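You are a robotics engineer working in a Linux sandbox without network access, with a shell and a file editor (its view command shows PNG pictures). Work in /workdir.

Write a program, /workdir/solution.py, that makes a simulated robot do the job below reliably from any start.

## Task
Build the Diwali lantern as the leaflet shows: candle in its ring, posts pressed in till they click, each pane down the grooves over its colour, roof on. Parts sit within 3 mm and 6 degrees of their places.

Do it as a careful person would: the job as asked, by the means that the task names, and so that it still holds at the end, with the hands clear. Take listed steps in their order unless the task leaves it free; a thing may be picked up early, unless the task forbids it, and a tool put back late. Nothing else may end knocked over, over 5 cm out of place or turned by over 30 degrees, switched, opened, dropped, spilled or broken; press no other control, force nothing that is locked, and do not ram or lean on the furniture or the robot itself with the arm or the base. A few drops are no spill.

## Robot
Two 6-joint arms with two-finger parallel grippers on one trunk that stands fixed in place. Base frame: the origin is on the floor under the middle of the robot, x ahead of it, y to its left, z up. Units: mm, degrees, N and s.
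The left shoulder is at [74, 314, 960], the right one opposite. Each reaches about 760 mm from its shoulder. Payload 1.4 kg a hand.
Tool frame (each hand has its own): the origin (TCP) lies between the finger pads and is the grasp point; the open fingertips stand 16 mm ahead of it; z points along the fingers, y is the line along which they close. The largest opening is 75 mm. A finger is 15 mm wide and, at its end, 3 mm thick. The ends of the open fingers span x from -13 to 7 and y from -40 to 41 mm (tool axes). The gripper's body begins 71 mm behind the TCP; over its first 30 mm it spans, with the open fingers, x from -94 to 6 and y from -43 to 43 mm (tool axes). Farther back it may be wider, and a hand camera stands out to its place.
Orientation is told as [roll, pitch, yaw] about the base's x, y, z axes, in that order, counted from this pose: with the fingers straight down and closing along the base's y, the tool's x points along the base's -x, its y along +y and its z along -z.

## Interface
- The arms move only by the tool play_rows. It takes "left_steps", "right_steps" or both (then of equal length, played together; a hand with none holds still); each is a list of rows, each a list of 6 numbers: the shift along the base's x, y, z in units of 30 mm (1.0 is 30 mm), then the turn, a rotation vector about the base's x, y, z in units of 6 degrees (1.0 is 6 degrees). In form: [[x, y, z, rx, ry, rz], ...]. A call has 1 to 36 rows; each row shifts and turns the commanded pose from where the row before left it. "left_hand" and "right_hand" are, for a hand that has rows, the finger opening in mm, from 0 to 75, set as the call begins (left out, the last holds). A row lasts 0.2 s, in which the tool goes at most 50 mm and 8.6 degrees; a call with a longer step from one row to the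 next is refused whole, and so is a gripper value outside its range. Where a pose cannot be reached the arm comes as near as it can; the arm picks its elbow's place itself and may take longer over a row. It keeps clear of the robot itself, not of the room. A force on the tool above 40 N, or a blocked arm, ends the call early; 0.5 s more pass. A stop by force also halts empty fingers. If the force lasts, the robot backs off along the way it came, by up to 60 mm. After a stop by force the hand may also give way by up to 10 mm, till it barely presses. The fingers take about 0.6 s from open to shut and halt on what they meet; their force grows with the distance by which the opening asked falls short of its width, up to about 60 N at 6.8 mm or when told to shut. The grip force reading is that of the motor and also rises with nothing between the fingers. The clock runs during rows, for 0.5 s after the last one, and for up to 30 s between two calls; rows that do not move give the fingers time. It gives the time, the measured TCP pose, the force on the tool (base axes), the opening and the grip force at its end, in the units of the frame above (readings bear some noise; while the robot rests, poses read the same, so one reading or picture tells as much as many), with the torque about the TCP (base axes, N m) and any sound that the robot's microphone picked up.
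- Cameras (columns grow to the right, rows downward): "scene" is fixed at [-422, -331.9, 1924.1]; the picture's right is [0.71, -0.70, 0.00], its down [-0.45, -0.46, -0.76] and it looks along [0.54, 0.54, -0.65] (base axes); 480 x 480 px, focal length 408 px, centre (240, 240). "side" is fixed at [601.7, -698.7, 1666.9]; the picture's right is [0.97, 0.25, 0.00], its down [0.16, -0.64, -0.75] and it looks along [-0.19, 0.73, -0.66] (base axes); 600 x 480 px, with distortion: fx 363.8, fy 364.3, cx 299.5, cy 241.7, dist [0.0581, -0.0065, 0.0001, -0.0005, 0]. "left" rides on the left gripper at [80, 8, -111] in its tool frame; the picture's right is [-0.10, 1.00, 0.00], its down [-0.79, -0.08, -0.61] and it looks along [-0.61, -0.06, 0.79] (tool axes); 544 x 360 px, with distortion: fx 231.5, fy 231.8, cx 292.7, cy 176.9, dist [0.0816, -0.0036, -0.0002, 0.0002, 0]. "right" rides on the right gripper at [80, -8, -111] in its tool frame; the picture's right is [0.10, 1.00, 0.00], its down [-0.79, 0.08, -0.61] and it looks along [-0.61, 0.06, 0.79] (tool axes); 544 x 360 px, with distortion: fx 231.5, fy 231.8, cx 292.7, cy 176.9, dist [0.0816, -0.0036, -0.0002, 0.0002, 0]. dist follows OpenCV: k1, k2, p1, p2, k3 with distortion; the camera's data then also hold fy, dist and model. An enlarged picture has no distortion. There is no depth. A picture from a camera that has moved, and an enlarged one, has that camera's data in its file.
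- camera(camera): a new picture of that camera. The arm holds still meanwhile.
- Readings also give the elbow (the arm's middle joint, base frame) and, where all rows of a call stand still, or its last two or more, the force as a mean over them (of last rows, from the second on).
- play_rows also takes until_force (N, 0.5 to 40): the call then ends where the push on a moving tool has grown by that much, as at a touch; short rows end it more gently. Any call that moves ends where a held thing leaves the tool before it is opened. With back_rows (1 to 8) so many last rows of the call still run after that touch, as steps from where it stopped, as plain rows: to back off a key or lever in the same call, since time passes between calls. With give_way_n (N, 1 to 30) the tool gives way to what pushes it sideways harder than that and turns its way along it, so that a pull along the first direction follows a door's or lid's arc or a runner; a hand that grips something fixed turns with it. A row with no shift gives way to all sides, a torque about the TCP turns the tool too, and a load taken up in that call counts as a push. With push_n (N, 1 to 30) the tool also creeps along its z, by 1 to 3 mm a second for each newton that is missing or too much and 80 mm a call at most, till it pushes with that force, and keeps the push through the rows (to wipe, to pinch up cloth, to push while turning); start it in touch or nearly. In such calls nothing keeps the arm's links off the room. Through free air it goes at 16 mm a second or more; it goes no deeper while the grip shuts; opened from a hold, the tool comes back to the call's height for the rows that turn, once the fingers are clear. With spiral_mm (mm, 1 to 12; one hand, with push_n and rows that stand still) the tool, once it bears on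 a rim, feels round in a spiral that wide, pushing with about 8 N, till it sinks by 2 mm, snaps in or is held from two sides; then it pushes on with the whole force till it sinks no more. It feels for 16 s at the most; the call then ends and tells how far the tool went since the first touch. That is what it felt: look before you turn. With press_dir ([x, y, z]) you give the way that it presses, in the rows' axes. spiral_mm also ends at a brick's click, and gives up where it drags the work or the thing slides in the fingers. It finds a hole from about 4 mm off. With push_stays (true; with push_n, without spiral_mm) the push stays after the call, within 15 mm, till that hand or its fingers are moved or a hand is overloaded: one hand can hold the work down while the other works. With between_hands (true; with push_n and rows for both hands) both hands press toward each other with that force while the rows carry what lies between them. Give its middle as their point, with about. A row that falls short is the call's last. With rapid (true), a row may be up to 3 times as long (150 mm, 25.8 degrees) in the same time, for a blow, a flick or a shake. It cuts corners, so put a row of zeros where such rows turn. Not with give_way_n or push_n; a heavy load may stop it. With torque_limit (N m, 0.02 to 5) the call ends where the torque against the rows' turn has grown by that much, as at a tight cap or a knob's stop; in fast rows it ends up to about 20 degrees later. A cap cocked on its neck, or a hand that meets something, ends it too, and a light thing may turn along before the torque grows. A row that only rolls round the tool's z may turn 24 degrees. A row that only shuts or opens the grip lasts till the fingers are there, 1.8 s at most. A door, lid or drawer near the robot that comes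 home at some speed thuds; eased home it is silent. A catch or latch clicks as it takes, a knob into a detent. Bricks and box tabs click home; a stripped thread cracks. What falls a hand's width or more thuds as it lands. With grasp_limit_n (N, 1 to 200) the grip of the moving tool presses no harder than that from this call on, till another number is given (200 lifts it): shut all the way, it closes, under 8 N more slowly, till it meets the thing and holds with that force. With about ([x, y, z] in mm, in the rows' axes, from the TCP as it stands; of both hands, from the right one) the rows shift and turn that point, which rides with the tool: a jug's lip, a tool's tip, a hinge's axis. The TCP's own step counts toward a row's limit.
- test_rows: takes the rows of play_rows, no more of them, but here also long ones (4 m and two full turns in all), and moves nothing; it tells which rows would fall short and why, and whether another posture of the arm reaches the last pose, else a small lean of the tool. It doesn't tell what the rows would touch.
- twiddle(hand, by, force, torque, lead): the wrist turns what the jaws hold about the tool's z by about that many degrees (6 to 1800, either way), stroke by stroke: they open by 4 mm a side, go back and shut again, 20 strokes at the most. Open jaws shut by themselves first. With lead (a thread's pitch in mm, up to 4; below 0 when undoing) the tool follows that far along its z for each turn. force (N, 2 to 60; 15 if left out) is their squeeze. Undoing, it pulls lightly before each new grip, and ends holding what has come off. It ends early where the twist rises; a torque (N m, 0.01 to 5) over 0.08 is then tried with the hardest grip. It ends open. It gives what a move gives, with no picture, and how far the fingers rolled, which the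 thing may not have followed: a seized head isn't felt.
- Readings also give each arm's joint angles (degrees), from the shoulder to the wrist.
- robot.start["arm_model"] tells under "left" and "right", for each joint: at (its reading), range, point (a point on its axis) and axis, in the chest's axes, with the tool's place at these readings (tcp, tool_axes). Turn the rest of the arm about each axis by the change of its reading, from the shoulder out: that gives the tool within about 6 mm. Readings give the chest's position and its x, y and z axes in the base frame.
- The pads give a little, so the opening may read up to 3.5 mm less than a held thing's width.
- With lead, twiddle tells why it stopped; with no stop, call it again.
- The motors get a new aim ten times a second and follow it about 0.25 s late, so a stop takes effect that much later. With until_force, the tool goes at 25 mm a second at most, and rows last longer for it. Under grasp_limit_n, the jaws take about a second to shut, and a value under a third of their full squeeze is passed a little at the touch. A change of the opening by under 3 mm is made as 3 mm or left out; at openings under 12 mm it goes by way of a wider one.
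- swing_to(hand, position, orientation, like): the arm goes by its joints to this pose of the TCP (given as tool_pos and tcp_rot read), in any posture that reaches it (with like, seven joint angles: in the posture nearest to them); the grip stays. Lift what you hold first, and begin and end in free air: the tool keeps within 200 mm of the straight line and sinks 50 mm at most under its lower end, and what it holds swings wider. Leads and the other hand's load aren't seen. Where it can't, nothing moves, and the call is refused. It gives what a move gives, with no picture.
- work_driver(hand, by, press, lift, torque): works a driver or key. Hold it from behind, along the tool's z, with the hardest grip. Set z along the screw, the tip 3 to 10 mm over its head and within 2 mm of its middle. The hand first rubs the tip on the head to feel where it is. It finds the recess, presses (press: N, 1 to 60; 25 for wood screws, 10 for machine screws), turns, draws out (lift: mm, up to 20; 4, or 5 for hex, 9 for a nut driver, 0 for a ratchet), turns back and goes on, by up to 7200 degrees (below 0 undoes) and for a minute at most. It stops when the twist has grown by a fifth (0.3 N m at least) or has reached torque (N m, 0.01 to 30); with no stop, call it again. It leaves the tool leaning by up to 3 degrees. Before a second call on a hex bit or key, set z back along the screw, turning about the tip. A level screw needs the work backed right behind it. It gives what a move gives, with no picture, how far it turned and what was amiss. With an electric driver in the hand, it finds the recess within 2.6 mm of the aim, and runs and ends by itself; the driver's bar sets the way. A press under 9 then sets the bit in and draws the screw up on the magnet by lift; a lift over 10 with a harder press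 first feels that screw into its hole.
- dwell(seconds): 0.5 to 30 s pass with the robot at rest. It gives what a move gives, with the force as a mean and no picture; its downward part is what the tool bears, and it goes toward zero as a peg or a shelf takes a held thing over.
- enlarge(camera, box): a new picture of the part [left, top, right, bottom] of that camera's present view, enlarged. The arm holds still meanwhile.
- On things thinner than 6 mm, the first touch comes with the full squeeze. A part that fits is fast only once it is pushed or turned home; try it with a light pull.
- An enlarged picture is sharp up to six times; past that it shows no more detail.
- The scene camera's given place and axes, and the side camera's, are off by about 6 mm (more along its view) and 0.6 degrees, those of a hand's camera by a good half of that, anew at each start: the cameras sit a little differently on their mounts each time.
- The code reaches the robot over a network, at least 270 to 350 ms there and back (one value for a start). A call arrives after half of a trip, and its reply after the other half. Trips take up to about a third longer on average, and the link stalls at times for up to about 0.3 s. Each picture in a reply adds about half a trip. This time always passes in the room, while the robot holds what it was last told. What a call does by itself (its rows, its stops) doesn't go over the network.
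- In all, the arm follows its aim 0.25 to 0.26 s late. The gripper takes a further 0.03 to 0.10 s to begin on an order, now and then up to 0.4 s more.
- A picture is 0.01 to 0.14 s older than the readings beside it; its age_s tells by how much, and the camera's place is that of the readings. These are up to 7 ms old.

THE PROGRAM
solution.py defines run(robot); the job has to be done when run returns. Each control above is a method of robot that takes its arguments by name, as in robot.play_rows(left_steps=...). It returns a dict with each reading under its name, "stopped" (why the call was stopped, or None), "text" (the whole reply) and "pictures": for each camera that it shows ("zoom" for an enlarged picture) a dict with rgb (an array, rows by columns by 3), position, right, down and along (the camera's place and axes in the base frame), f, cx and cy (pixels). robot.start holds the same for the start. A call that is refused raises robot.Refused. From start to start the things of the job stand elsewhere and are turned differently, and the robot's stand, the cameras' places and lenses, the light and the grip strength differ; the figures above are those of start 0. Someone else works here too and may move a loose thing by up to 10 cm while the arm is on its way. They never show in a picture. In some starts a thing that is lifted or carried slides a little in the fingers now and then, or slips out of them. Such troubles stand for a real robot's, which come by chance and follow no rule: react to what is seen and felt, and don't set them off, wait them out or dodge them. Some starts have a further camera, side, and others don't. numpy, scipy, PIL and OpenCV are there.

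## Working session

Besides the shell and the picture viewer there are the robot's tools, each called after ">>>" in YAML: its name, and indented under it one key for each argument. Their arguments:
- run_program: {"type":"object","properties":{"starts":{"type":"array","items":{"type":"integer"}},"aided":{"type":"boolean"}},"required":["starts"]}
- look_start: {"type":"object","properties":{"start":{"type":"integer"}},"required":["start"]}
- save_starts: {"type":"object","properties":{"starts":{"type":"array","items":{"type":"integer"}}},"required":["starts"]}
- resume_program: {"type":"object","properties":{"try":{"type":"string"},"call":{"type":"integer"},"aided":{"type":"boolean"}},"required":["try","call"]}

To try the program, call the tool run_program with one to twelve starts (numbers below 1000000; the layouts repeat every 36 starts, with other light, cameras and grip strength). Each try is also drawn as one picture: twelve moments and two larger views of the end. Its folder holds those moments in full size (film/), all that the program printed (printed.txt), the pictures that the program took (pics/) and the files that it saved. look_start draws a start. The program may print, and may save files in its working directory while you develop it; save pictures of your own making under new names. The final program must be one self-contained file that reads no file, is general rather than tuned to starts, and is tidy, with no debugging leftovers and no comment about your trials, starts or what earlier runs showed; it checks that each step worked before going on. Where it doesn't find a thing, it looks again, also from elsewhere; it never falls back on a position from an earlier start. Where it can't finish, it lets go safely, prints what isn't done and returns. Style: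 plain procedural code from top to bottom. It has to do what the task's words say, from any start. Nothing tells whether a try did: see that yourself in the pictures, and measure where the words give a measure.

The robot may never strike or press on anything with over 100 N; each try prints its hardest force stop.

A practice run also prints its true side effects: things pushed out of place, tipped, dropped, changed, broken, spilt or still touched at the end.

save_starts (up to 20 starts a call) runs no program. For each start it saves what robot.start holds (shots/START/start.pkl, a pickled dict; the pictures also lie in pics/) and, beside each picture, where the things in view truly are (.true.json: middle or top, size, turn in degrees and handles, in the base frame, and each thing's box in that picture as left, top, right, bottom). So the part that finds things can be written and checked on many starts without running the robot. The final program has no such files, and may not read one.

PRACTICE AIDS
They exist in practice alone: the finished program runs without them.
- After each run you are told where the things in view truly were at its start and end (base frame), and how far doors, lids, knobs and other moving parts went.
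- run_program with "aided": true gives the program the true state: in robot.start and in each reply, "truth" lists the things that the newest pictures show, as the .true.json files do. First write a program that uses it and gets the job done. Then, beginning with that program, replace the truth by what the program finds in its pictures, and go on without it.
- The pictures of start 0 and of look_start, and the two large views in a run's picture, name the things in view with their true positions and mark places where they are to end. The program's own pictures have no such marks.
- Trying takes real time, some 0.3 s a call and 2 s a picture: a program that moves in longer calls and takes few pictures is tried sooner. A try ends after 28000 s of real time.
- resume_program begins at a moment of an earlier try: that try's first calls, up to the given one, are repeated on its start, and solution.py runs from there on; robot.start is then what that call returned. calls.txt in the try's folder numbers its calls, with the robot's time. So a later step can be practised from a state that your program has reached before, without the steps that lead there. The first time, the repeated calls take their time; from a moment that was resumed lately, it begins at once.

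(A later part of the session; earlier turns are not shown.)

>>> run_program:
  starts: [300,301,302,303,304,305,306,307,308,309,310,311]

```text
start 300: the program ran to its end; ended at 834 s after 466 calls; force stops 0; side effects: none; picture: runs/053_start300/film.png
truly, at the start (base frame, mm): lantern base middle [504.0, 35.0, 764.0], turned 111.0 degrees; battery candle middle [408.0, 379.0, 784.0], turned 100.0 degrees; pink lantern pane middle [346.0, -136.0, 807.0], turned -90.0 degrees; yellow lantern pane middle [446.0, -136.0, 807.0], turned -90.0 degrees; green lantern pane middle [496.0, -136.0, 807.0], turned -90.0 degrees; pink lantern pane middle [546.0, -136.0, 807.0], turned -90.0 degrees; yellow lantern pane middle [596.0, -136.0, 807.0], turned -90.0 degrees; green lantern pane middle [396.0, -136.0, 807.0], turned -90.0 degrees; lantern roof middle [353.0, -270.0, 790.0], turned 115.0 degrees; lantern post middle [401.0, 199.0, 818.0], turned -90.0 degrees; lantern post middle [471.0, 199.0, 818.0], turned -90.0 degrees; lantern post middle [541.0, 199.0, 818.0], turned -90.0 degrees; lantern post middle [401.0, 259.0, 818.0], turned -90.0 degrees; lantern post middle [471.0, 259.0, 818.0], turned -90.0 degrees; lantern post middle [541.0, 259.0, 818.0], turned -90.0 degrees; teacloth middle [495.0, 533.0, 768.0], its own corners [[462.0, 518.0, 745.0], [531.0, 462.0, 746.0], [575.0, 602.0, 746.0], [405.0, 585.0, 746.0]], 29% lying open
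truly, at the end (base frame, mm): lantern base middle [389.0, 14.0, 764.0], turned 98.0 degrees; battery candle middle [390.0, 14.0, 798.0], turned 50.0 degrees; pink lantern pane middle [333.0, 36.0, 821.0], turned -112.0 degrees; yellow lantern pane middle [341.0, -23.0, 821.0], turned -52.0 degrees; green lantern pane middle [381.0, 74.0, 821.0], turned 8.0 degrees; pink lantern pane middle [446.0, -9.0, 821.0], turned -112.0 degrees; yellow lantern pane middle [437.0, 51.0, 821.0], turned -52.0 degrees; green lantern pane middle [397.0, -46.0, 821.0], turned 8.0 degrees; lantern roof middle [389.0, 15.0, 907.0], turned 98.0 degrees; lantern post middle [458.0, 24.0, 818.0], turned -82.0 degrees; lantern post middle [415.0, 79.0, 818.0], turned -82.0 degrees; lantern post middle [346.0, 69.0, 818.0], turned -82.0 degrees; lantern post middle [432.0, -41.0, 818.0], turned -22.0 degrees; lantern post middle [363.0, -51.0, 818.0], turned -82.0 degrees; lantern post middle [320.0, 4.0, 818.0], turned -82.0 degrees; teacloth middle [495.0, 533.0, 768.0], its own corners [[462.0, 518.0, 745.0], [531.0, 462.0, 746.0], [575.0, 602.0, 746.0], [405.0, 585.0, 746.0]], 29% lying open
The lantern is built.

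start 301: the program ran to its end; ended at 987 s after 516 calls; force stops 0; side effects: none; picture: runs/053_start301/film.png
truly, at the start (base frame, mm): lantern base middle [469.0, -84.0, 764.0], turned -50.0 degrees; battery candle middle [485.0, 244.0, 784.0], turned -42.0 degrees; pink lantern pane middle [396.0, -286.0, 807.0], turned -90.0 degrees; yellow lantern pane middle [496.0, -286.0, 807.0], turned -90.0 degrees; green lantern pane middle [546.0, -286.0, 807.0], turned -90.0 degrees; pink lantern pane middle [596.0, -286.0, 807.0], turned -90.0 degrees; yellow lantern pane middle [646.0, -286.0, 807.0], turned -90.0 degrees; green lantern pane middle [446.0, -286.0, 807.0], turned -90.0 degrees; lantern roof middle [576.0, -467.0, 790.0], turned -95.0 degrees; lantern post middle [451.0, 49.0, 818.0], turned -90.0 degrees; lantern post middle [521.0, 49.0, 818.0], turned -90.0 degrees; lantern post middle [591.0, 49.0, 818.0], turned -90.0 degrees; lantern post middle [451.0, 109.0, 818.0], turned -90.0 degrees; lantern post middle [521.0, 109.0, 818.0], turned -90.0 degrees; lantern post middle [591.0, 109.0, 818.0], turned -90.0 degrees; teacloth middle [545.0, 383.0, 768.0], its own corners [[512.0, 368.0, 745.0], [581.0, 312.0, 746.0], [625.0, 452.0, 746.0], [455.0, 435.0, 746.0]], 29% lying open
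truly, at the end (base frame, mm): lantern base middle [439.0, -85.0, 764.0], turned -34.0 degrees; battery candle middle [439.0, -86.0, 798.0], turned -90.0 degrees; pink lantern pane middle [384.0, -112.0, 821.0], turned -63.0 degrees; yellow lantern pane middle [435.0, -145.0, 821.0], turned -4.0 degrees; green lantern pane middle [489.0, -119.0, 821.0], turned -124.0 degrees; pink lantern pane middle [493.0, -58.0, 821.0], turned -64.0 degrees; yellow lantern pane middle [442.0, -25.0, 821.0], turned -3.0 degrees; green lantern pane middle [388.0, -52.0, 821.0], turned -124.0 degrees; lantern roof middle [438.0, -85.0, 907.0], turned -34.0 degrees; lantern post middle [509.0, -90.0, 818.0], turned -94.0 degrees; lantern post middle [477.0, -27.0, 818.0], turned -94.0 degrees; lantern post middle [408.0, -23.0, 818.0], turned -94.0 degrees; lantern post middle [470.0, -148.0, 818.0], turned -33.0 degrees; lantern post middle [400.0, -144.0, 818.0], turned -93.0 degrees; lantern post middle [369.0, -81.0, 818.0], turned -94.0 degrees; teacloth middle [545.0, 383.0, 768.0], its own corners [[512.0, 368.0, 745.0], [581.0, 312.0, 746.0], [625.0, 452.0, 746.0], [455.0, 435.0, 746.0]], 29% lying open
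The lantern is built.

start 302: the program ran to its end; ended at 729 s after 419 calls; force stops 0; side effects: none; picture: runs/053_start302/film.png
truly, at the start (base frame, mm): lantern base middle [424.0, 33.0, 764.0], turned -76.0 degrees; battery candle middle [402.0, 285.0, 784.0], turned -37.0 degrees; pink lantern pane middle [346.0, -186.0, 807.0], turned -90.0 degrees; yellow lantern pane middle [446.0, -186.0, 807.0], turned -90.0 degrees; green lantern pane middle [496.0, -186.0, 807.0], turned -90.0 degrees; pink lantern pane middle [546.0, -186.0, 807.0], turned -90.0 degrees; yellow lantern pane middle [596.0, -186.0, 807.0], turned -90.0 degrees; green lantern pane middle [396.0, -186.0, 807.0], turned -90.0 degrees; lantern roof middle [510.0, -349.0, 790.0], turned 165.0 degrees; lantern post middle [401.0, 149.0, 818.0], turned -90.0 degrees; lantern post middle [471.0, 149.0, 818.0], turned -90.0 degrees; lantern post middle [541.0, 149.0, 818.0], turned -90.0 degrees; lantern post middle [401.0, 209.0, 818.0], turned -90.0 degrees; lantern post middle [471.0, 209.0, 818.0], turned -90.0 degrees; lantern post middle [541.0, 209.0, 818.0], turned -90.0 degrees; teacloth middle [495.0, 483.0, 768.0], its own corners [[462.0, 468.0, 745.0], [531.0, 412.0, 746.0], [575.0, 552.0, 746.0], [405.0, 535.0, 746.0]], 29% lying open
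truly, at the end (base frame, mm): lantern base middle [390.0, 4.0, 764.0], turned -82.0 degrees; battery candle middle [391.0, 4.0, 798.0], turned -119.0 degrees; pink lantern pane middle [334.0, 26.0, 821.0], turned -112.0 degrees; yellow lantern pane middle [342.0, -33.0, 821.0], turned -51.0 degrees; green lantern pane middle [381.0, 64.0, 821.0], turned 8.0 degrees; pink lantern pane middle [446.0, -19.0, 821.0], turned -111.0 degrees; yellow lantern pane middle [438.0, 41.0, 821.0], turned -52.0 degrees; green lantern pane middle [399.0, -56.0, 821.0], turned 8.0 degrees; lantern roof middle [390.0, 5.0, 907.0], turned -142.0 degrees; lantern post middle [459.0, 14.0, 818.0], turned -82.0 degrees; lantern post middle [416.0, 69.0, 818.0], turned -82.0 degrees; lantern post middle [347.0, 59.0, 818.0], turned -82.0 degrees; lantern post middle [434.0, -51.0, 818.0], turned -21.0 degrees; lantern post middle [364.0, -61.0, 818.0], turned -82.0 degrees; lantern post middle [321.0, -6.0, 818.0], turned -82.0 degrees; teacloth middle [495.0, 483.0, 768.0], its own corners [[462.0, 468.0, 745.0], [531.0, 412.0, 746.0], [575.0, 552.0, 746.0], [405.0, 535.0, 746.0]], 29% lying open
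The lantern is built.

start 303: the program ran to its end; ended at 947 s after 520 calls; force stops 0; side effects: none; picture: runs/053_start303/film.png
truly, at the start (base frame, mm): lantern base middle [488.0, -95.0, 764.0], turned 131.0 degrees; battery candle middle [489.0, 218.0, 784.0], turned 178.0 degrees; pink lantern pane middle [396.0, -286.0, 807.0], turned -90.0 degrees; yellow lantern pane middle [496.0, -286.0, 807.0], turned -90.0 degrees; green lantern pane middle [546.0, -286.0, 807.0], turned -90.0 degrees; pink lantern pane middle [596.0, -286.0, 807.0], turned -90.0 degrees; yellow lantern pane middle [646.0, -286.0, 807.0], turned -90.0 degrees; green lantern pane middle [446.0, -286.0, 807.0], turned -90.0 degrees; lantern roof middle [485.0, -492.0, 790.0], turned 73.0 degrees; lantern post middle [451.0, 49.0, 818.0], turned -90.0 degrees; lantern post middle [521.0, 49.0, 818.0], turned -90.0 degrees; lantern post middle [591.0, 49.0, 818.0], turned -90.0 degrees; lantern post middle [451.0, 109.0, 818.0], turned -90.0 degrees; lantern post middle [521.0, 109.0, 818.0], turned -90.0 degrees; lantern post middle [591.0, 109.0, 818.0], turned -90.0 degrees; teacloth middle [545.0, 383.0, 768.0], its own corners [[512.0, 368.0, 745.0], [581.0, 312.0, 746.0], [625.0, 452.0, 746.0], [455.0, 435.0, 746.0]], 29% lying open
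truly, at the end (base frame, mm): lantern base middle [436.0, -82.0, 764.0], turned 144.0 degrees; battery candle middle [437.0, -82.0, 798.0], turned 140.0 degrees; pink lantern pane middle [381.0, -106.0, 821.0], turned -66.0 degrees; yellow lantern pane middle [429.0, -142.0, 821.0], turned -6.0 degrees; green lantern pane middle [485.0, -117.0, 821.0], turned -126.0 degrees; pink lantern pane middle [491.0, -56.0, 821.0], turned -66.0 degrees; yellow lantern pane middle [443.0, -21.0, 821.0], turned -6.0 degrees; green lantern pane middle [387.0, -45.0, 821.0], turned -126.0 degrees; lantern roof middle [436.0, -81.0, 907.0], turned 144.0 degrees; lantern post middle [506.0, -89.0, 818.0], turned -95.0 degrees; lantern post middle [477.0, -25.0, 818.0], turned -96.0 degrees; lantern post middle [408.0, -18.0, 818.0], turned -96.0 degrees; lantern post middle [465.0, -146.0, 818.0], turned -36.0 degrees; lantern post middle [395.0, -138.0, 818.0], turned -97.0 degrees; lantern post middle [367.0, -74.0, 818.0], turned -96.0 degrees; teacloth middle [545.0, 383.0, 768.0], its own corners [[512.0, 368.0, 745.0], [581.0, 312.0, 746.0], [625.0, 452.0, 746.0], [455.0, 435.0, 746.0]], 29% lying open
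Trying again: a move was cut short: the hand met something
The lantern is built.

start 304: the program ran to its end; ended at 769 s after 430 calls; force stops 0; side effects: none; picture: runs/053_start304/film.png
truly, at the start (base frame, mm): lantern base middle [355.0, -79.0, 764.0], turned -47.0 degrees; battery candle middle [354.0, 171.0, 784.0], turned -180.0 degrees; pink lantern pane middle [296.0, -286.0, 807.0], turned -90.0 degrees; yellow lantern pane middle [396.0, -286.0, 807.0], turned -90.0 degrees; green lantern pane middle [446.0, -286.0, 807.0], turned -90.0 degrees; pink lantern pane middle [496.0, -286.0, 807.0], turned -90.0 degrees; yellow lantern pane middle [546.0, -286.0, 807.0], turned -90.0 degrees; green lantern pane middle [346.0, -286.0, 807.0], turned -90.0 degrees; lantern roof middle [408.0, -409.0, 790.0], turned 175.0 degrees; lantern post middle [351.0, 49.0, 818.0], turned -90.0 degrees; lantern post middle [421.0, 49.0, 818.0], turned -90.0 degrees; lantern post middle [491.0, 49.0, 818.0], turned -90.0 degrees; lantern post middle [351.0, 109.0, 818.0], turned -90.0 degrees; lantern post middle [421.0, 109.0, 818.0], turned -90.0 degrees; lantern post middle [491.0, 109.0, 818.0], turned -90.0 degrees; teacloth middle [445.0, 383.0, 768.0], its own corners [[412.0, 368.0, 745.0], [481.0, 312.0, 746.0], [525.0, 452.0, 746.0], [355.0, 435.0, 746.0]], 29% lying open
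truly, at the end (base frame, mm): lantern base middle [346.0, -86.0, 764.0], turned -29.0 degrees; battery candle middle [347.0, -86.0, 798.0], turned 95.0 degrees; pink lantern pane middle [294.0, -117.0, 821.0], turned -59.0 degrees; yellow lantern pane middle [347.0, -146.0, 821.0], turned 1.0 degrees; green lantern pane middle [399.0, -115.0, 821.0], turned -118.0 degrees; pink lantern pane middle [398.0, -55.0, 821.0], turned -59.0 degrees; yellow lantern pane middle [344.0, -25.0, 821.0], turned 1.0 degrees; green lantern pane middle [294.0, -57.0, 821.0], turned -119.0 degrees; lantern roof middle [346.0, -86.0, 907.0], turned -149.0 degrees; lantern post middle [416.0, -85.0, 818.0], turned -89.0 degrees; lantern post middle [380.0, -25.0, 818.0], turned -89.0 degrees; lantern post middle [310.0, -26.0, 818.0], turned -89.0 degrees; lantern post middle [382.0, -146.0, 818.0], turned -29.0 degrees; lantern post middle [312.0, -147.0, 818.0], turned -89.0 degrees; lantern post middle [276.0, -87.0, 818.0], turned -89.0 degrees; teacloth middle [445.0, 383.0, 768.0], its own corners [[412.0, 368.0, 745.0], [481.0, 312.0, 746.0], [525.0, 452.0, 746.0], [355.0, 435.0, 746.0]], 29% lying open
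The lantern is built.

start 305: the program ran to its end; ended at 778 s after 444 calls; force stops 0; side effects: none; picture: runs/053_start305/film.png
truly, at the start (base frame, mm): lantern base middle [480.0, 84.0, 764.0], turned 98.0 degrees; battery candle middle [420.0, 382.0, 784.0], turned 165.0 degrees; pink lantern pane middle [346.0, -136.0, 807.0], turned -90.0 degrees; yellow lantern pane middle [446.0, -136.0, 807.0], turned -90.0 degrees; green lantern pane middle [496.0, -136.0, 807.0], turned -90.0 degrees; pink lantern pane middle [546.0, -136.0, 807.0], turned -90.0 degrees; yellow lantern pane middle [596.0, -136.0, 807.0], turned -90.0 degrees; green lantern pane middle [396.0, -136.0, 807.0], turned -90.0 degrees; lantern roof middle [459.0, -345.0, 790.0], turned 135.0 degrees; lantern post middle [401.0, 199.0, 818.0], turned -90.0 degrees; lantern post middle [471.0, 199.0, 818.0], turned -90.0 degrees; lantern post middle [541.0, 199.0, 818.0], turned -90.0 degrees; lantern post middle [401.0, 259.0, 818.0], turned -90.0 degrees; lantern post middle [471.0, 259.0, 818.0], turned -90.0 degrees; lantern post middle [541.0, 259.0, 818.0], turned -90.0 degrees; cream parts board middle [471.0, 29.0, 759.0], turned -90.0 degrees
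truly, at the end (base frame, mm): lantern base middle [393.0, 12.0, 764.0], turned 99.0 degrees; battery candle middle [393.0, 13.0, 798.0], turned 117.0 degrees; pink lantern pane middle [337.0, 35.0, 821.0], turned -111.0 degrees; yellow lantern pane middle [346.0, -26.0, 821.0], turned -51.0 degrees; green lantern pane middle [384.0, 72.0, 821.0], turned 9.0 degrees; pink lantern pane middle [450.0, -9.0, 821.0], turned -111.0 degrees; yellow lantern pane middle [440.0, 51.0, 821.0], turned -51.0 degrees; green lantern pane middle [403.0, -47.0, 821.0], turned 9.0 degrees; lantern roof middle [393.0, 12.0, 907.0], turned 159.0 degrees; lantern post middle [462.0, 23.0, 818.0], turned -81.0 degrees; lantern post middle [418.0, 78.0, 818.0], turned -81.0 degrees; lantern post middle [349.0, 67.0, 818.0], turned -82.0 degrees; lantern post middle [437.0, -42.0, 818.0], turned -21.0 degrees; lantern post middle [368.0, -53.0, 818.0], turned -81.0 degrees; lantern post middle [324.0, 2.0, 818.0], turned -81.0 degrees; teacloth middle [495.0, 533.0, 768.0], its own corners [[462.0, 518.0, 745.0], [531.0, 462.0, 746.0], [575.0, 602.0, 746.0], [405.0, 585.0, 746.0]], 29% lying open
The lantern is built.

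start 306: the program ran to its end; ended at 817 s after 471 calls; force stops 0; side effects: none; picture: runs/053_start306/film.png
truly, at the start (base frame, mm): lantern base middle [454.0, 87.0, 764.0], turned 89.0 degrees; battery candle middle [411.0, 382.0, 784.0], turned 5.0 degrees; pink lantern pane middle [396.0, -136.0, 807.0], turned -90.0 degrees; yellow lantern pane middle [496.0, -136.0, 807.0], turned -90.0 degrees; green lantern pane middle [546.0, -136.0, 807.0], turned -90.0 degrees; pink lantern pane middle [596.0, -136.0, 807.0], turned -90.0 degrees; yellow lantern pane middle [646.0, -136.0, 807.0], turned -90.0 degrees; green lantern pane middle [446.0, -136.0, 807.0], turned -90.0 degrees; lantern roof middle [403.0, -289.0, 790.0], turned -171.0 degrees; lantern post middle [451.0, 199.0, 818.0], turned -90.0 degrees; lantern post middle [521.0, 199.0, 818.0], turned -90.0 degrees; lantern post middle [591.0, 199.0, 818.0], turned -90.0 degrees; lantern post middle [451.0, 259.0, 818.0], turned -90.0 degrees; lantern post middle [521.0, 259.0, 818.0], turned -90.0 degrees; lantern post middle [591.0, 259.0, 818.0], turned -90.0 degrees; cream parts board middle [521.0, 29.0, 759.0], turned -90.0 degrees
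truly, at the end (base frame, mm): lantern base middle [438.0, 17.0, 764.0], turned 95.0 degrees; battery candle middle [437.0, 17.0, 798.0], turned -49.0 degrees; pink lantern pane middle [382.0, 42.0, 821.0], turned -115.0 degrees; yellow lantern pane middle [388.0, -19.0, 821.0], turned -54.0 degrees; green lantern pane middle [431.0, 77.0, 821.0], turned 6.0 degrees; pink lantern pane middle [492.0, -9.0, 821.0], turned -115.0 degrees; yellow lantern pane middle [487.0, 51.0, 821.0], turned -54.0 degrees; green lantern pane middle [443.0, -44.0, 821.0], turned 6.0 degrees; lantern roof middle [438.0, 17.0, 907.0], turned -145.0 degrees; lantern post middle [507.0, 23.0, 818.0], turned -85.0 degrees; lantern post middle [467.0, 80.0, 818.0], turned -85.0 degrees; lantern post middle [397.0, 74.0, 818.0], turned -85.0 degrees; lantern post middle [478.0, -40.0, 818.0], turned -85.0 degrees; lantern post middle [409.0, -47.0, 818.0], turned -85.0 degrees; lantern post middle [368.0, 10.0, 818.0], turned -145.0 degrees; teacloth middle [545.0, 533.0, 768.0], its own corners [[512.0, 518.0, 745.0], [581.0, 462.0, 746.0], [625.0, 602.0, 746.0], [455.0, 585.0, 746.0]], 29% lying open
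The lantern is built.

start 307: the program ran to its end; ended at 819 s after 484 calls; force stops 0; side effects: none; picture: runs/053_start307/film.png
truly, at the start (base frame, mm): lantern base middle [322.0, -16.0, 764.0], turned 11.0 degrees; battery candle middle [351.0, 310.0, 784.0], turned -26.0 degrees; pink lantern pane middle [296.0, -186.0, 807.0], turned -90.0 degrees; yellow lantern pane middle [396.0, -186.0, 807.0], turned -90.0 degrees; green lantern pane middle [446.0, -186.0, 807.0], turned -90.0 degrees; pink lantern pane middle [496.0, -186.0, 807.0], turned -90.0 degrees; yellow lantern pane middle [546.0, -186.0, 807.0], turned -90.0 degrees; green lantern pane middle [346.0, -186.0, 807.0], turned -90.0 degrees; lantern roof middle [434.0, -346.0, 790.0], turned 164.0 degrees; lantern post middle [351.0, 149.0, 818.0], turned -90.0 degrees; lantern post middle [421.0, 149.0, 818.0], turned -90.0 degrees; lantern post middle [491.0, 149.0, 818.0], turned -90.0 degrees; lantern post middle [351.0, 209.0, 818.0], turned -90.0 degrees; lantern post middle [421.0, 209.0, 818.0], turned -90.0 degrees; lantern post middle [491.0, 209.0, 818.0], turned -90.0 degrees; teacloth middle [445.0, 483.0, 768.0], its own corners [[412.0, 468.0, 745.0], [481.0, 412.0, 746.0], [525.0, 552.0, 746.0], [355.0, 535.0, 746.0]], 29% lying open
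truly, at the end (base frame, mm): lantern base middle [337.0, 2.0, 764.0], turned -18.0 degrees; battery candle middle [338.0, 2.0, 798.0], turned -60.0 degrees; yellow lantern pane middle [349.0, -57.0, 821.0], turned 11.0 degrees; green lantern pane middle [395.0, -16.0, 821.0], turned -108.0 degrees; pink lantern pane middle [382.0, 43.0, 821.0], turned -49.0 degrees; yellow lantern pane middle [325.0, 62.0, 821.0], turned 12.0 degrees; green lantern pane middle [280.0, 21.0, 821.0], turned -108.0 degrees; lantern roof middle [337.0, 3.0, 907.0], turned -138.0 degrees; lantern post middle [406.0, 16.0, 818.0], turned -78.0 degrees; lantern post middle [359.0, 69.0, 818.0], turned -79.0 degrees; lantern post middle [291.0, 54.0, 818.0], turned -79.0 degrees; lantern post middle [384.0, -50.0, 818.0], turned -79.0 degrees; lantern post middle [315.0, -64.0, 818.0], turned -138.0 degrees; lantern post middle [269.0, -12.0, 818.0], turned -138.0 degrees; teacloth middle [445.0, 483.0, 768.0], its own corners [[412.0, 468.0, 745.0], [481.0, 412.0, 746.0], [525.0, 552.0, 746.0], [355.0, 535.0, 746.0]], 29% lying open
Trying again: the candle is not where it was
The lantern is built.

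start 308: the program ran to its end; ended at 805 s after 466 calls; force stops 0; side effects: none; picture: runs/053_start308/film.png
truly, at the start (base frame, mm): lantern base middle [432.0, -17.0, 764.0], turned -23.0 degrees; battery candle middle [423.0, 318.0, 784.0], turned -56.0 degrees; pink lantern pane middle [396.0, -186.0, 807.0], turned -90.0 degrees; yellow lantern pane middle [496.0, -186.0, 807.0], turned -90.0 degrees; green lantern pane middle [546.0, -186.0, 807.0], turned -90.0 degrees; pink lantern pane middle [596.0, -186.0, 807.0], turned -90.0 degrees; yellow lantern pane middle [646.0, -186.0, 807.0], turned -90.0 degrees; green lantern pane middle [446.0, -186.0, 807.0], turned -90.0 degrees; lantern roof middle [505.0, -381.0, 790.0], turned -144.0 degrees; lantern post middle [451.0, 149.0, 818.0], turned -90.0 degrees; lantern post middle [521.0, 149.0, 818.0], turned -90.0 degrees; lantern post middle [591.0, 149.0, 818.0], turned -90.0 degrees; lantern post middle [451.0, 209.0, 818.0], turned -90.0 degrees; lantern post middle [521.0, 209.0, 818.0], turned -90.0 degrees; lantern post middle [591.0, 209.0, 818.0], turned -90.0 degrees; teacloth middle [545.0, 483.0, 768.0], its own corners [[512.0, 468.0, 745.0], [581.0, 412.0, 746.0], [625.0, 552.0, 746.0], [455.0, 535.0, 746.0]], 29% lying open
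truly, at the end (base frame, mm): lantern base middle [440.0, -3.0, 764.0], turned -28.0 degrees; battery candle middle [441.0, -3.0, 798.0], turned -100.0 degrees; pink lantern pane middle [389.0, -35.0, 821.0], turned -58.0 degrees; yellow lantern pane middle [443.0, -64.0, 821.0], turned 2.0 degrees; green lantern pane middle [494.0, -32.0, 821.0], turned -117.0 degrees; pink lantern pane middle [491.0, 30.0, 821.0], turned -57.0 degrees; yellow lantern pane middle [437.0, 58.0, 821.0], turned 2.0 degrees; green lantern pane middle [387.0, 25.0, 821.0], turned -118.0 degrees; lantern roof middle [440.0, -3.0, 907.0], turned -88.0 degrees; lantern post middle [510.0, 0.0, 818.0], turned -88.0 degrees; lantern post middle [473.0, 59.0, 818.0], turned -88.0 degrees; lantern post middle [403.0, 56.0, 818.0], turned -88.0 degrees; lantern post middle [478.0, -62.0, 818.0], turned -28.0 degrees; lantern post middle [408.0, -65.0, 818.0], turned -88.0 degrees; lantern post middle [370.0, -6.0, 818.0], turned -88.0 degrees; teacloth middle [545.0, 483.0, 768.0], its own corners [[512.0, 468.0, 745.0], [581.0, 412.0, 746.0], [625.0, 552.0, 746.0], [455.0, 535.0, 746.0]], 29% lying open
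The lantern is built.

start 309: the program ran to its end; ended at 749 s after 442 calls; force stops 0; side effects: none; picture: runs/053_start309/film.png
truly, at the start (base frame, mm): lantern base middle [309.0, 55.0, 764.0], turned 40.0 degrees; battery candle middle [319.0, 371.0, 784.0], turned -95.0 degrees; pink lantern pane middle [246.0, -136.0, 807.0], turned -90.0 degrees; yellow lantern pane middle [346.0, -136.0, 807.0], turned -90.0 degrees; green lantern pane middle [396.0, -136.0, 807.0], turned -90.0 degrees; pink lantern pane middle [446.0, -136.0, 807.0], turned -90.0 degrees; yellow lantern pane middle [496.0, -136.0, 807.0], turned -90.0 degrees; green lantern pane middle [296.0, -136.0, 807.0], turned -90.0 degrees; lantern roof middle [296.0, -306.0, 790.0], turned 146.0 degrees; lantern post middle [301.0, 199.0, 818.0], turned -90.0 degrees; lantern post middle [371.0, 199.0, 818.0], turned -90.0 degrees; lantern post middle [441.0, 199.0, 818.0], turned -90.0 degrees; lantern post middle [301.0, 259.0, 818.0], turned -90.0 degrees; lantern post middle [371.0, 259.0, 818.0], turned -90.0 degrees; lantern post middle [441.0, 259.0, 818.0], turned -90.0 degrees; teacloth middle [395.0, 533.0, 768.0], its own corners [[362.0, 518.0, 745.0], [431.0, 462.0, 746.0], [475.0, 602.0, 746.0], [305.0, 585.0, 746.0]], 29% lying open
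truly, at the end (base frame, mm): lantern base middle [348.0, 17.0, 764.0], turned 44.0 degrees; battery candle middle [348.0, 16.0, 798.0], turned -67.0 degrees; pink lantern pane middle [362.0, -42.0, 821.0], turned 13.0 degrees; yellow lantern pane middle [289.0, 33.0, 821.0], turned -106.0 degrees; green lantern pane middle [391.0, 59.0, 821.0], turned -46.0 degrees; pink lantern pane middle [333.0, 75.0, 821.0], turned 14.0 degrees; yellow lantern pane middle [406.0, 0.0, 821.0], turned -106.0 degrees; green lantern pane middle [304.0, -25.0, 821.0], turned -46.0 degrees; lantern roof middle [347.0, 17.0, 907.0], turned 104.0 degrees; lantern post middle [416.0, 33.0, 818.0], turned -17.0 degrees; lantern post middle [368.0, 84.0, 818.0], turned -76.0 degrees; lantern post middle [300.0, 67.0, 818.0], turned -136.0 degrees; lantern post middle [396.0, -34.0, 818.0], turned -16.0 degrees; lantern post middle [328.0, -51.0, 818.0], turned -76.0 degrees; lantern post middle [280.0, 0.0, 818.0], turned -136.0 degrees; teacloth middle [395.0, 533.0, 768.0], its own corners [[362.0, 518.0, 745.0], [431.0, 462.0, 746.0], [475.0, 602.0, 746.0], [305.0, 585.0, 746.0]], 29% lying open
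The lantern is built.

start 310: the program ran to its end; ended at 858 s after 485 calls; force stops 0; side effects: none; picture: runs/053_start310/film.png
truly, at the start (base frame, mm): lantern base middle [501.0, 100.0, 764.0], turned -96.0 degrees; battery candle middle [433.0, 358.0, 784.0], turned -121.0 degrees; pink lantern pane middle [396.0, -136.0, 807.0], turned -90.0 degrees; yellow lantern pane middle [496.0, -136.0, 807.0], turned -90.0 degrees; green lantern pane middle [546.0, -136.0, 807.0], turned -90.0 degrees; pink lantern pane middle [596.0, -136.0, 807.0], turned -90.0 degrees; yellow lantern pane middle [646.0, -136.0, 807.0], turned -90.0 degrees; green lantern pane middle [446.0, -136.0, 807.0], turned -90.0 degrees; lantern roof middle [516.0, -297.0, 790.0], turned 89.0 degrees; lantern post middle [451.0, 199.0, 818.0], turned -90.0 degrees; lantern post middle [521.0, 199.0, 818.0], turned -90.0 degrees; lantern post middle [591.0, 199.0, 818.0], turned -90.0 degrees; lantern post middle [451.0, 259.0, 818.0], turned -90.0 degrees; lantern post middle [521.0, 259.0, 818.0], turned -90.0 degrees; lantern post middle [591.0, 259.0, 818.0], turned -90.0 degrees; teacloth middle [545.0, 533.0, 768.0], its own corners [[512.0, 518.0, 745.0], [581.0, 462.0, 746.0], [625.0, 602.0, 746.0], [455.0, 585.0, 746.0]], 29% lying open
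truly, at the end (base frame, mm): lantern base middle [438.0, 11.0, 764.0], turned -87.0 degrees; battery candle middle [437.0, 11.0, 798.0], turned -178.0 degrees; pink lantern pane middle [383.0, 38.0, 821.0], turned -118.0 degrees; yellow lantern pane middle [386.0, -21.0, 821.0], turned -58.0 degrees; green lantern pane middle [434.0, 72.0, 821.0], turned 2.0 degrees; pink lantern pane middle [491.0, -17.0, 821.0], turned -117.0 degrees; yellow lantern pane middle [488.0, 44.0, 821.0], turned -58.0 degrees; green lantern pane middle [440.0, -50.0, 821.0], turned 3.0 degrees; lantern roof middle [437.0, 12.0, 907.0], turned 93.0 degrees; lantern post middle [507.0, 14.0, 818.0], turned -88.0 degrees; lantern post middle [470.0, 73.0, 818.0], turned -88.0 degrees; lantern post middle [400.0, 70.0, 818.0], turned -88.0 degrees; lantern post middle [475.0, -48.0, 818.0], turned -87.0 degrees; lantern post middle [405.0, -51.0, 818.0], turned -88.0 degrees; lantern post middle [368.0, 8.0, 818.0], turned -88.0 degrees; teacloth middle [545.0, 533.0, 768.0], its own corners [[512.0, 518.0, 745.0], [581.0, 462.0, 746.0], [625.0, 602.0, 746.0], [455.0, 585.0, 746.0]], 29% lying open
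The lantern is built.

start 311: the program ran to its end; ended at 776 s after 440 calls; force stops 0; side effects: none; picture: runs/053_start311/film.png
truly, at the start (base frame, mm): lantern base middle [399.0, 69.0, 764.0], turned 161.0 degrees; battery candle middle [439.0, 377.0, 784.0], turned -48.0 degrees; pink lantern pane middle [346.0, -136.0, 807.0], turned -90.0 degrees; yellow lantern pane middle [446.0, -136.0, 807.0], turned -90.0 degrees; green lantern pane middle [496.0, -136.0, 807.0], turned -90.0 degrees; pink lantern pane middle [546.0, -136.0, 807.0], turned -90.0 degrees; yellow lantern pane middle [596.0, -136.0, 807.0], turned -90.0 degrees; green lantern pane middle [396.0, -136.0, 807.0], turned -90.0 degrees; lantern roof middle [501.0, -291.0, 790.0], turned -164.0 degrees; lantern post middle [401.0, 199.0, 818.0], turned -90.0 degrees; lantern post middle [471.0, 199.0, 818.0], turned -90.0 degrees; lantern post middle [541.0, 199.0, 818.0], turned -90.0 degrees; lantern post middle [401.0, 259.0, 818.0], turned -90.0 degrees; lantern post middle [471.0, 259.0, 818.0], turned -90.0 degrees; lantern post middle [541.0, 259.0, 818.0], turned -90.0 degrees; teacloth middle [495.0, 533.0, 768.0], its own corners [[462.0, 518.0, 745.0], [531.0, 462.0, 746.0], [575.0, 602.0, 746.0], [405.0, 585.0, 746.0]], 29% lying open
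truly, at the end (base frame, mm): lantern base middle [391.0, 9.0, 764.0], turned 158.0 degrees; battery candle middle [391.0, 10.0, 798.0], turned -99.0 degrees; pink lantern pane middle [343.0, -28.0, 821.0], turned -52.0 degrees; yellow lantern pane middle [399.0, -51.0, 821.0], turned 8.0 degrees; green lantern pane middle [447.0, -13.0, 821.0], turned -112.0 degrees; pink lantern pane middle [439.0, 47.0, 821.0], turned -52.0 degrees; yellow lantern pane middle [383.0, 69.0, 821.0], turned 8.0 degrees; green lantern pane middle [335.0, 32.0, 821.0], turned -112.0 degrees; lantern roof middle [391.0, 10.0, 907.0], turned -142.0 degrees; lantern post middle [461.0, 19.0, 818.0], turned -82.0 degrees; lantern post middle [418.0, 74.0, 818.0], turned -82.0 degrees; lantern post middle [348.0, 65.0, 818.0], turned -83.0 degrees; lantern post middle [434.0, -46.0, 818.0], turned -22.0 degrees; lantern post middle [365.0, -56.0, 818.0], turned -82.0 degrees; lantern post middle [322.0, 0.0, 818.0], turned -82.0 degrees; teacloth middle [495.0, 533.0, 768.0], its own corners [[462.0, 518.0, 745.0], [531.0, 462.0, 746.0], [575.0, 602.0, 746.0], [405.0, 585.0, 746.0]], 29% lying open
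The lantern is built.
```

View /workdir/runs/053_start307/film.png

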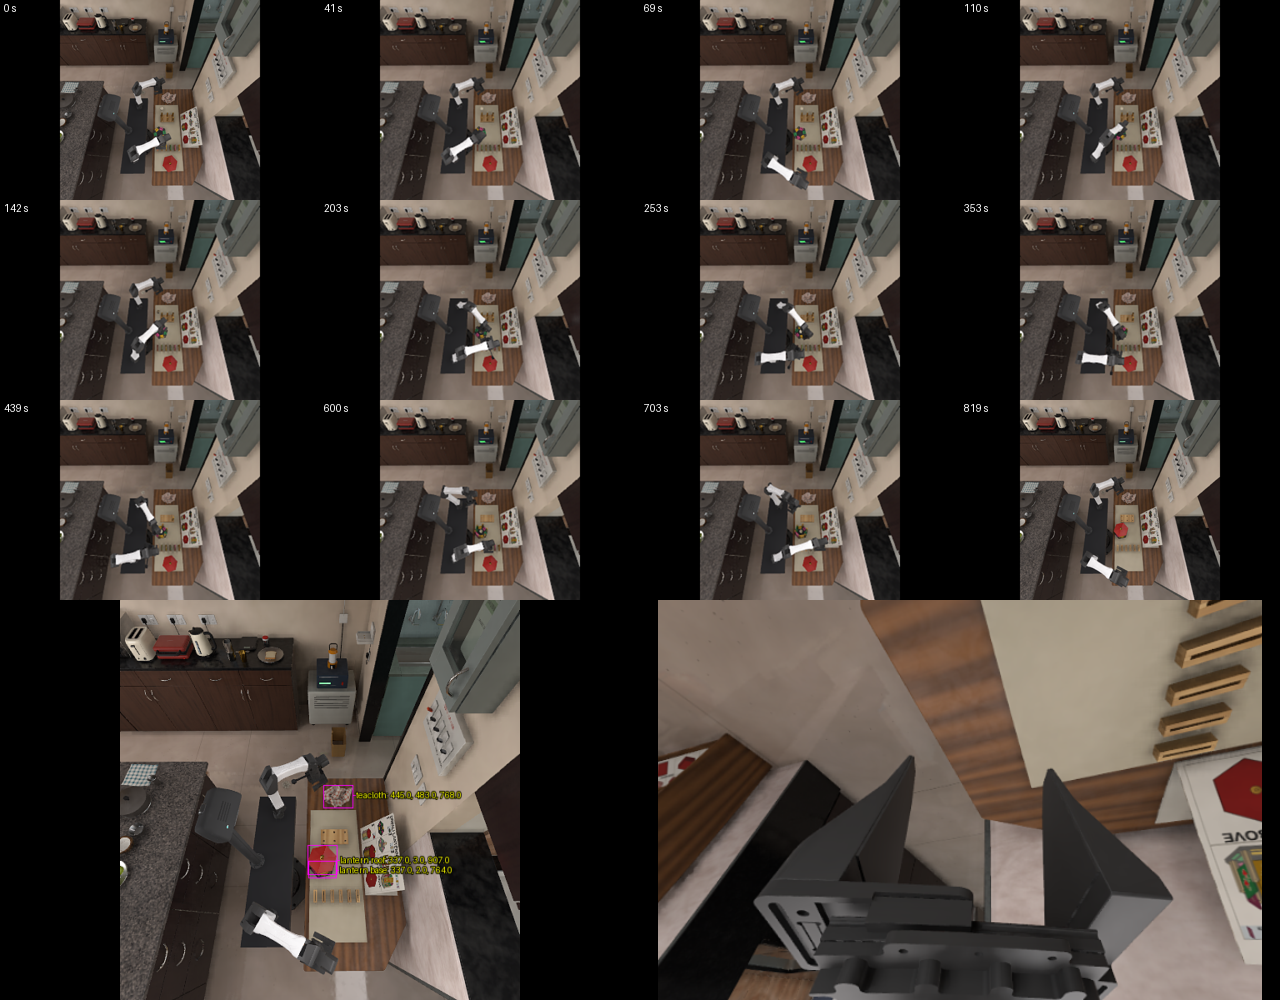

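```bash
cd /workdir && ls runs/053_start307 runs/053_start307/film; ls runs/053_start307/pics | tail -40; cat t99.py; cat runs/053_start307/printed.txt
```

```text
runs/053_start307:
calls.txt
film
film.png
pics
printed.txt
solution.py

runs/053_start307/film:
00_0s.png
01_41s.png
02_69s.png
03_110s.png
04_142s.png
05_203s.png
06_253s.png
07_353s.png
08_439s.png
09_600s.png
10_703s.png
11_819s.png
481_zoom.json
481_zoom.png
486_zoom.json
486_zoom.png
490_zoom.json
490_zoom.png
492_zoom.json
492_zoom.png
493_zoom.json
493_zoom.png
495_zoom.json
495_zoom.png
496_zoom.json
496_zoom.png
503_zoom.json
503_zoom.png
505_zoom.json
505_zoom.png
510_zoom.json
510_zoom.png
514_zoom.json
514_zoom.png
516_zoom.json
516_zoom.png
517_zoom.json
517_zoom.png
519_zoom.json
519_zoom.png
520_zoom.json
520_zoom.png
522_zoom.json
522_zoom.png
523_zoom.json
523_zoom.png
525_zoom.json
525_zoom.png
526_zoom.json
526_zoom.png
532_zoom.json
532_zoom.png
from PIL import Image
import sys
d=sys.argv[1]; ids=sys.argv[2].split(',')
ims=[Image.open('%s/pics/%03d_zoom.png'%(d,int(i))) for i in ids]
w,h=ims[0].size; print(w,h)
M=Image.new('RGB',(w*2,h*((len(ims)+1)//2)))
for k,im in enumerate(ims): M.paste(im,((k%2)*w,(k//2)*h))
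M.thumbnail((1600,1600)); M.save('v/a.png')
Trying again: the candle is not where it was
The lantern is built.
```

```bash
cd /workdir && python t99.py runs/053_start307 514,517,526,532
```

```text
544 358
```

View /workdir/v/a.png

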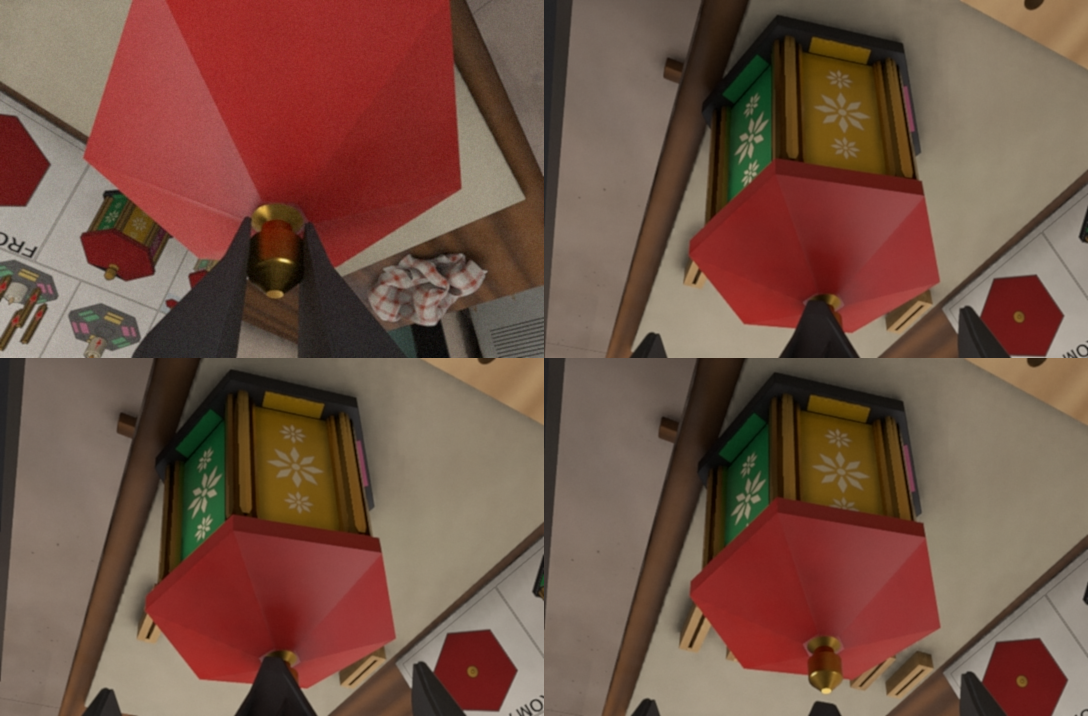

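```bash
cd /workdir && python t99.py runs/053_start307 492,493,496,503
```

```text
544 358
```

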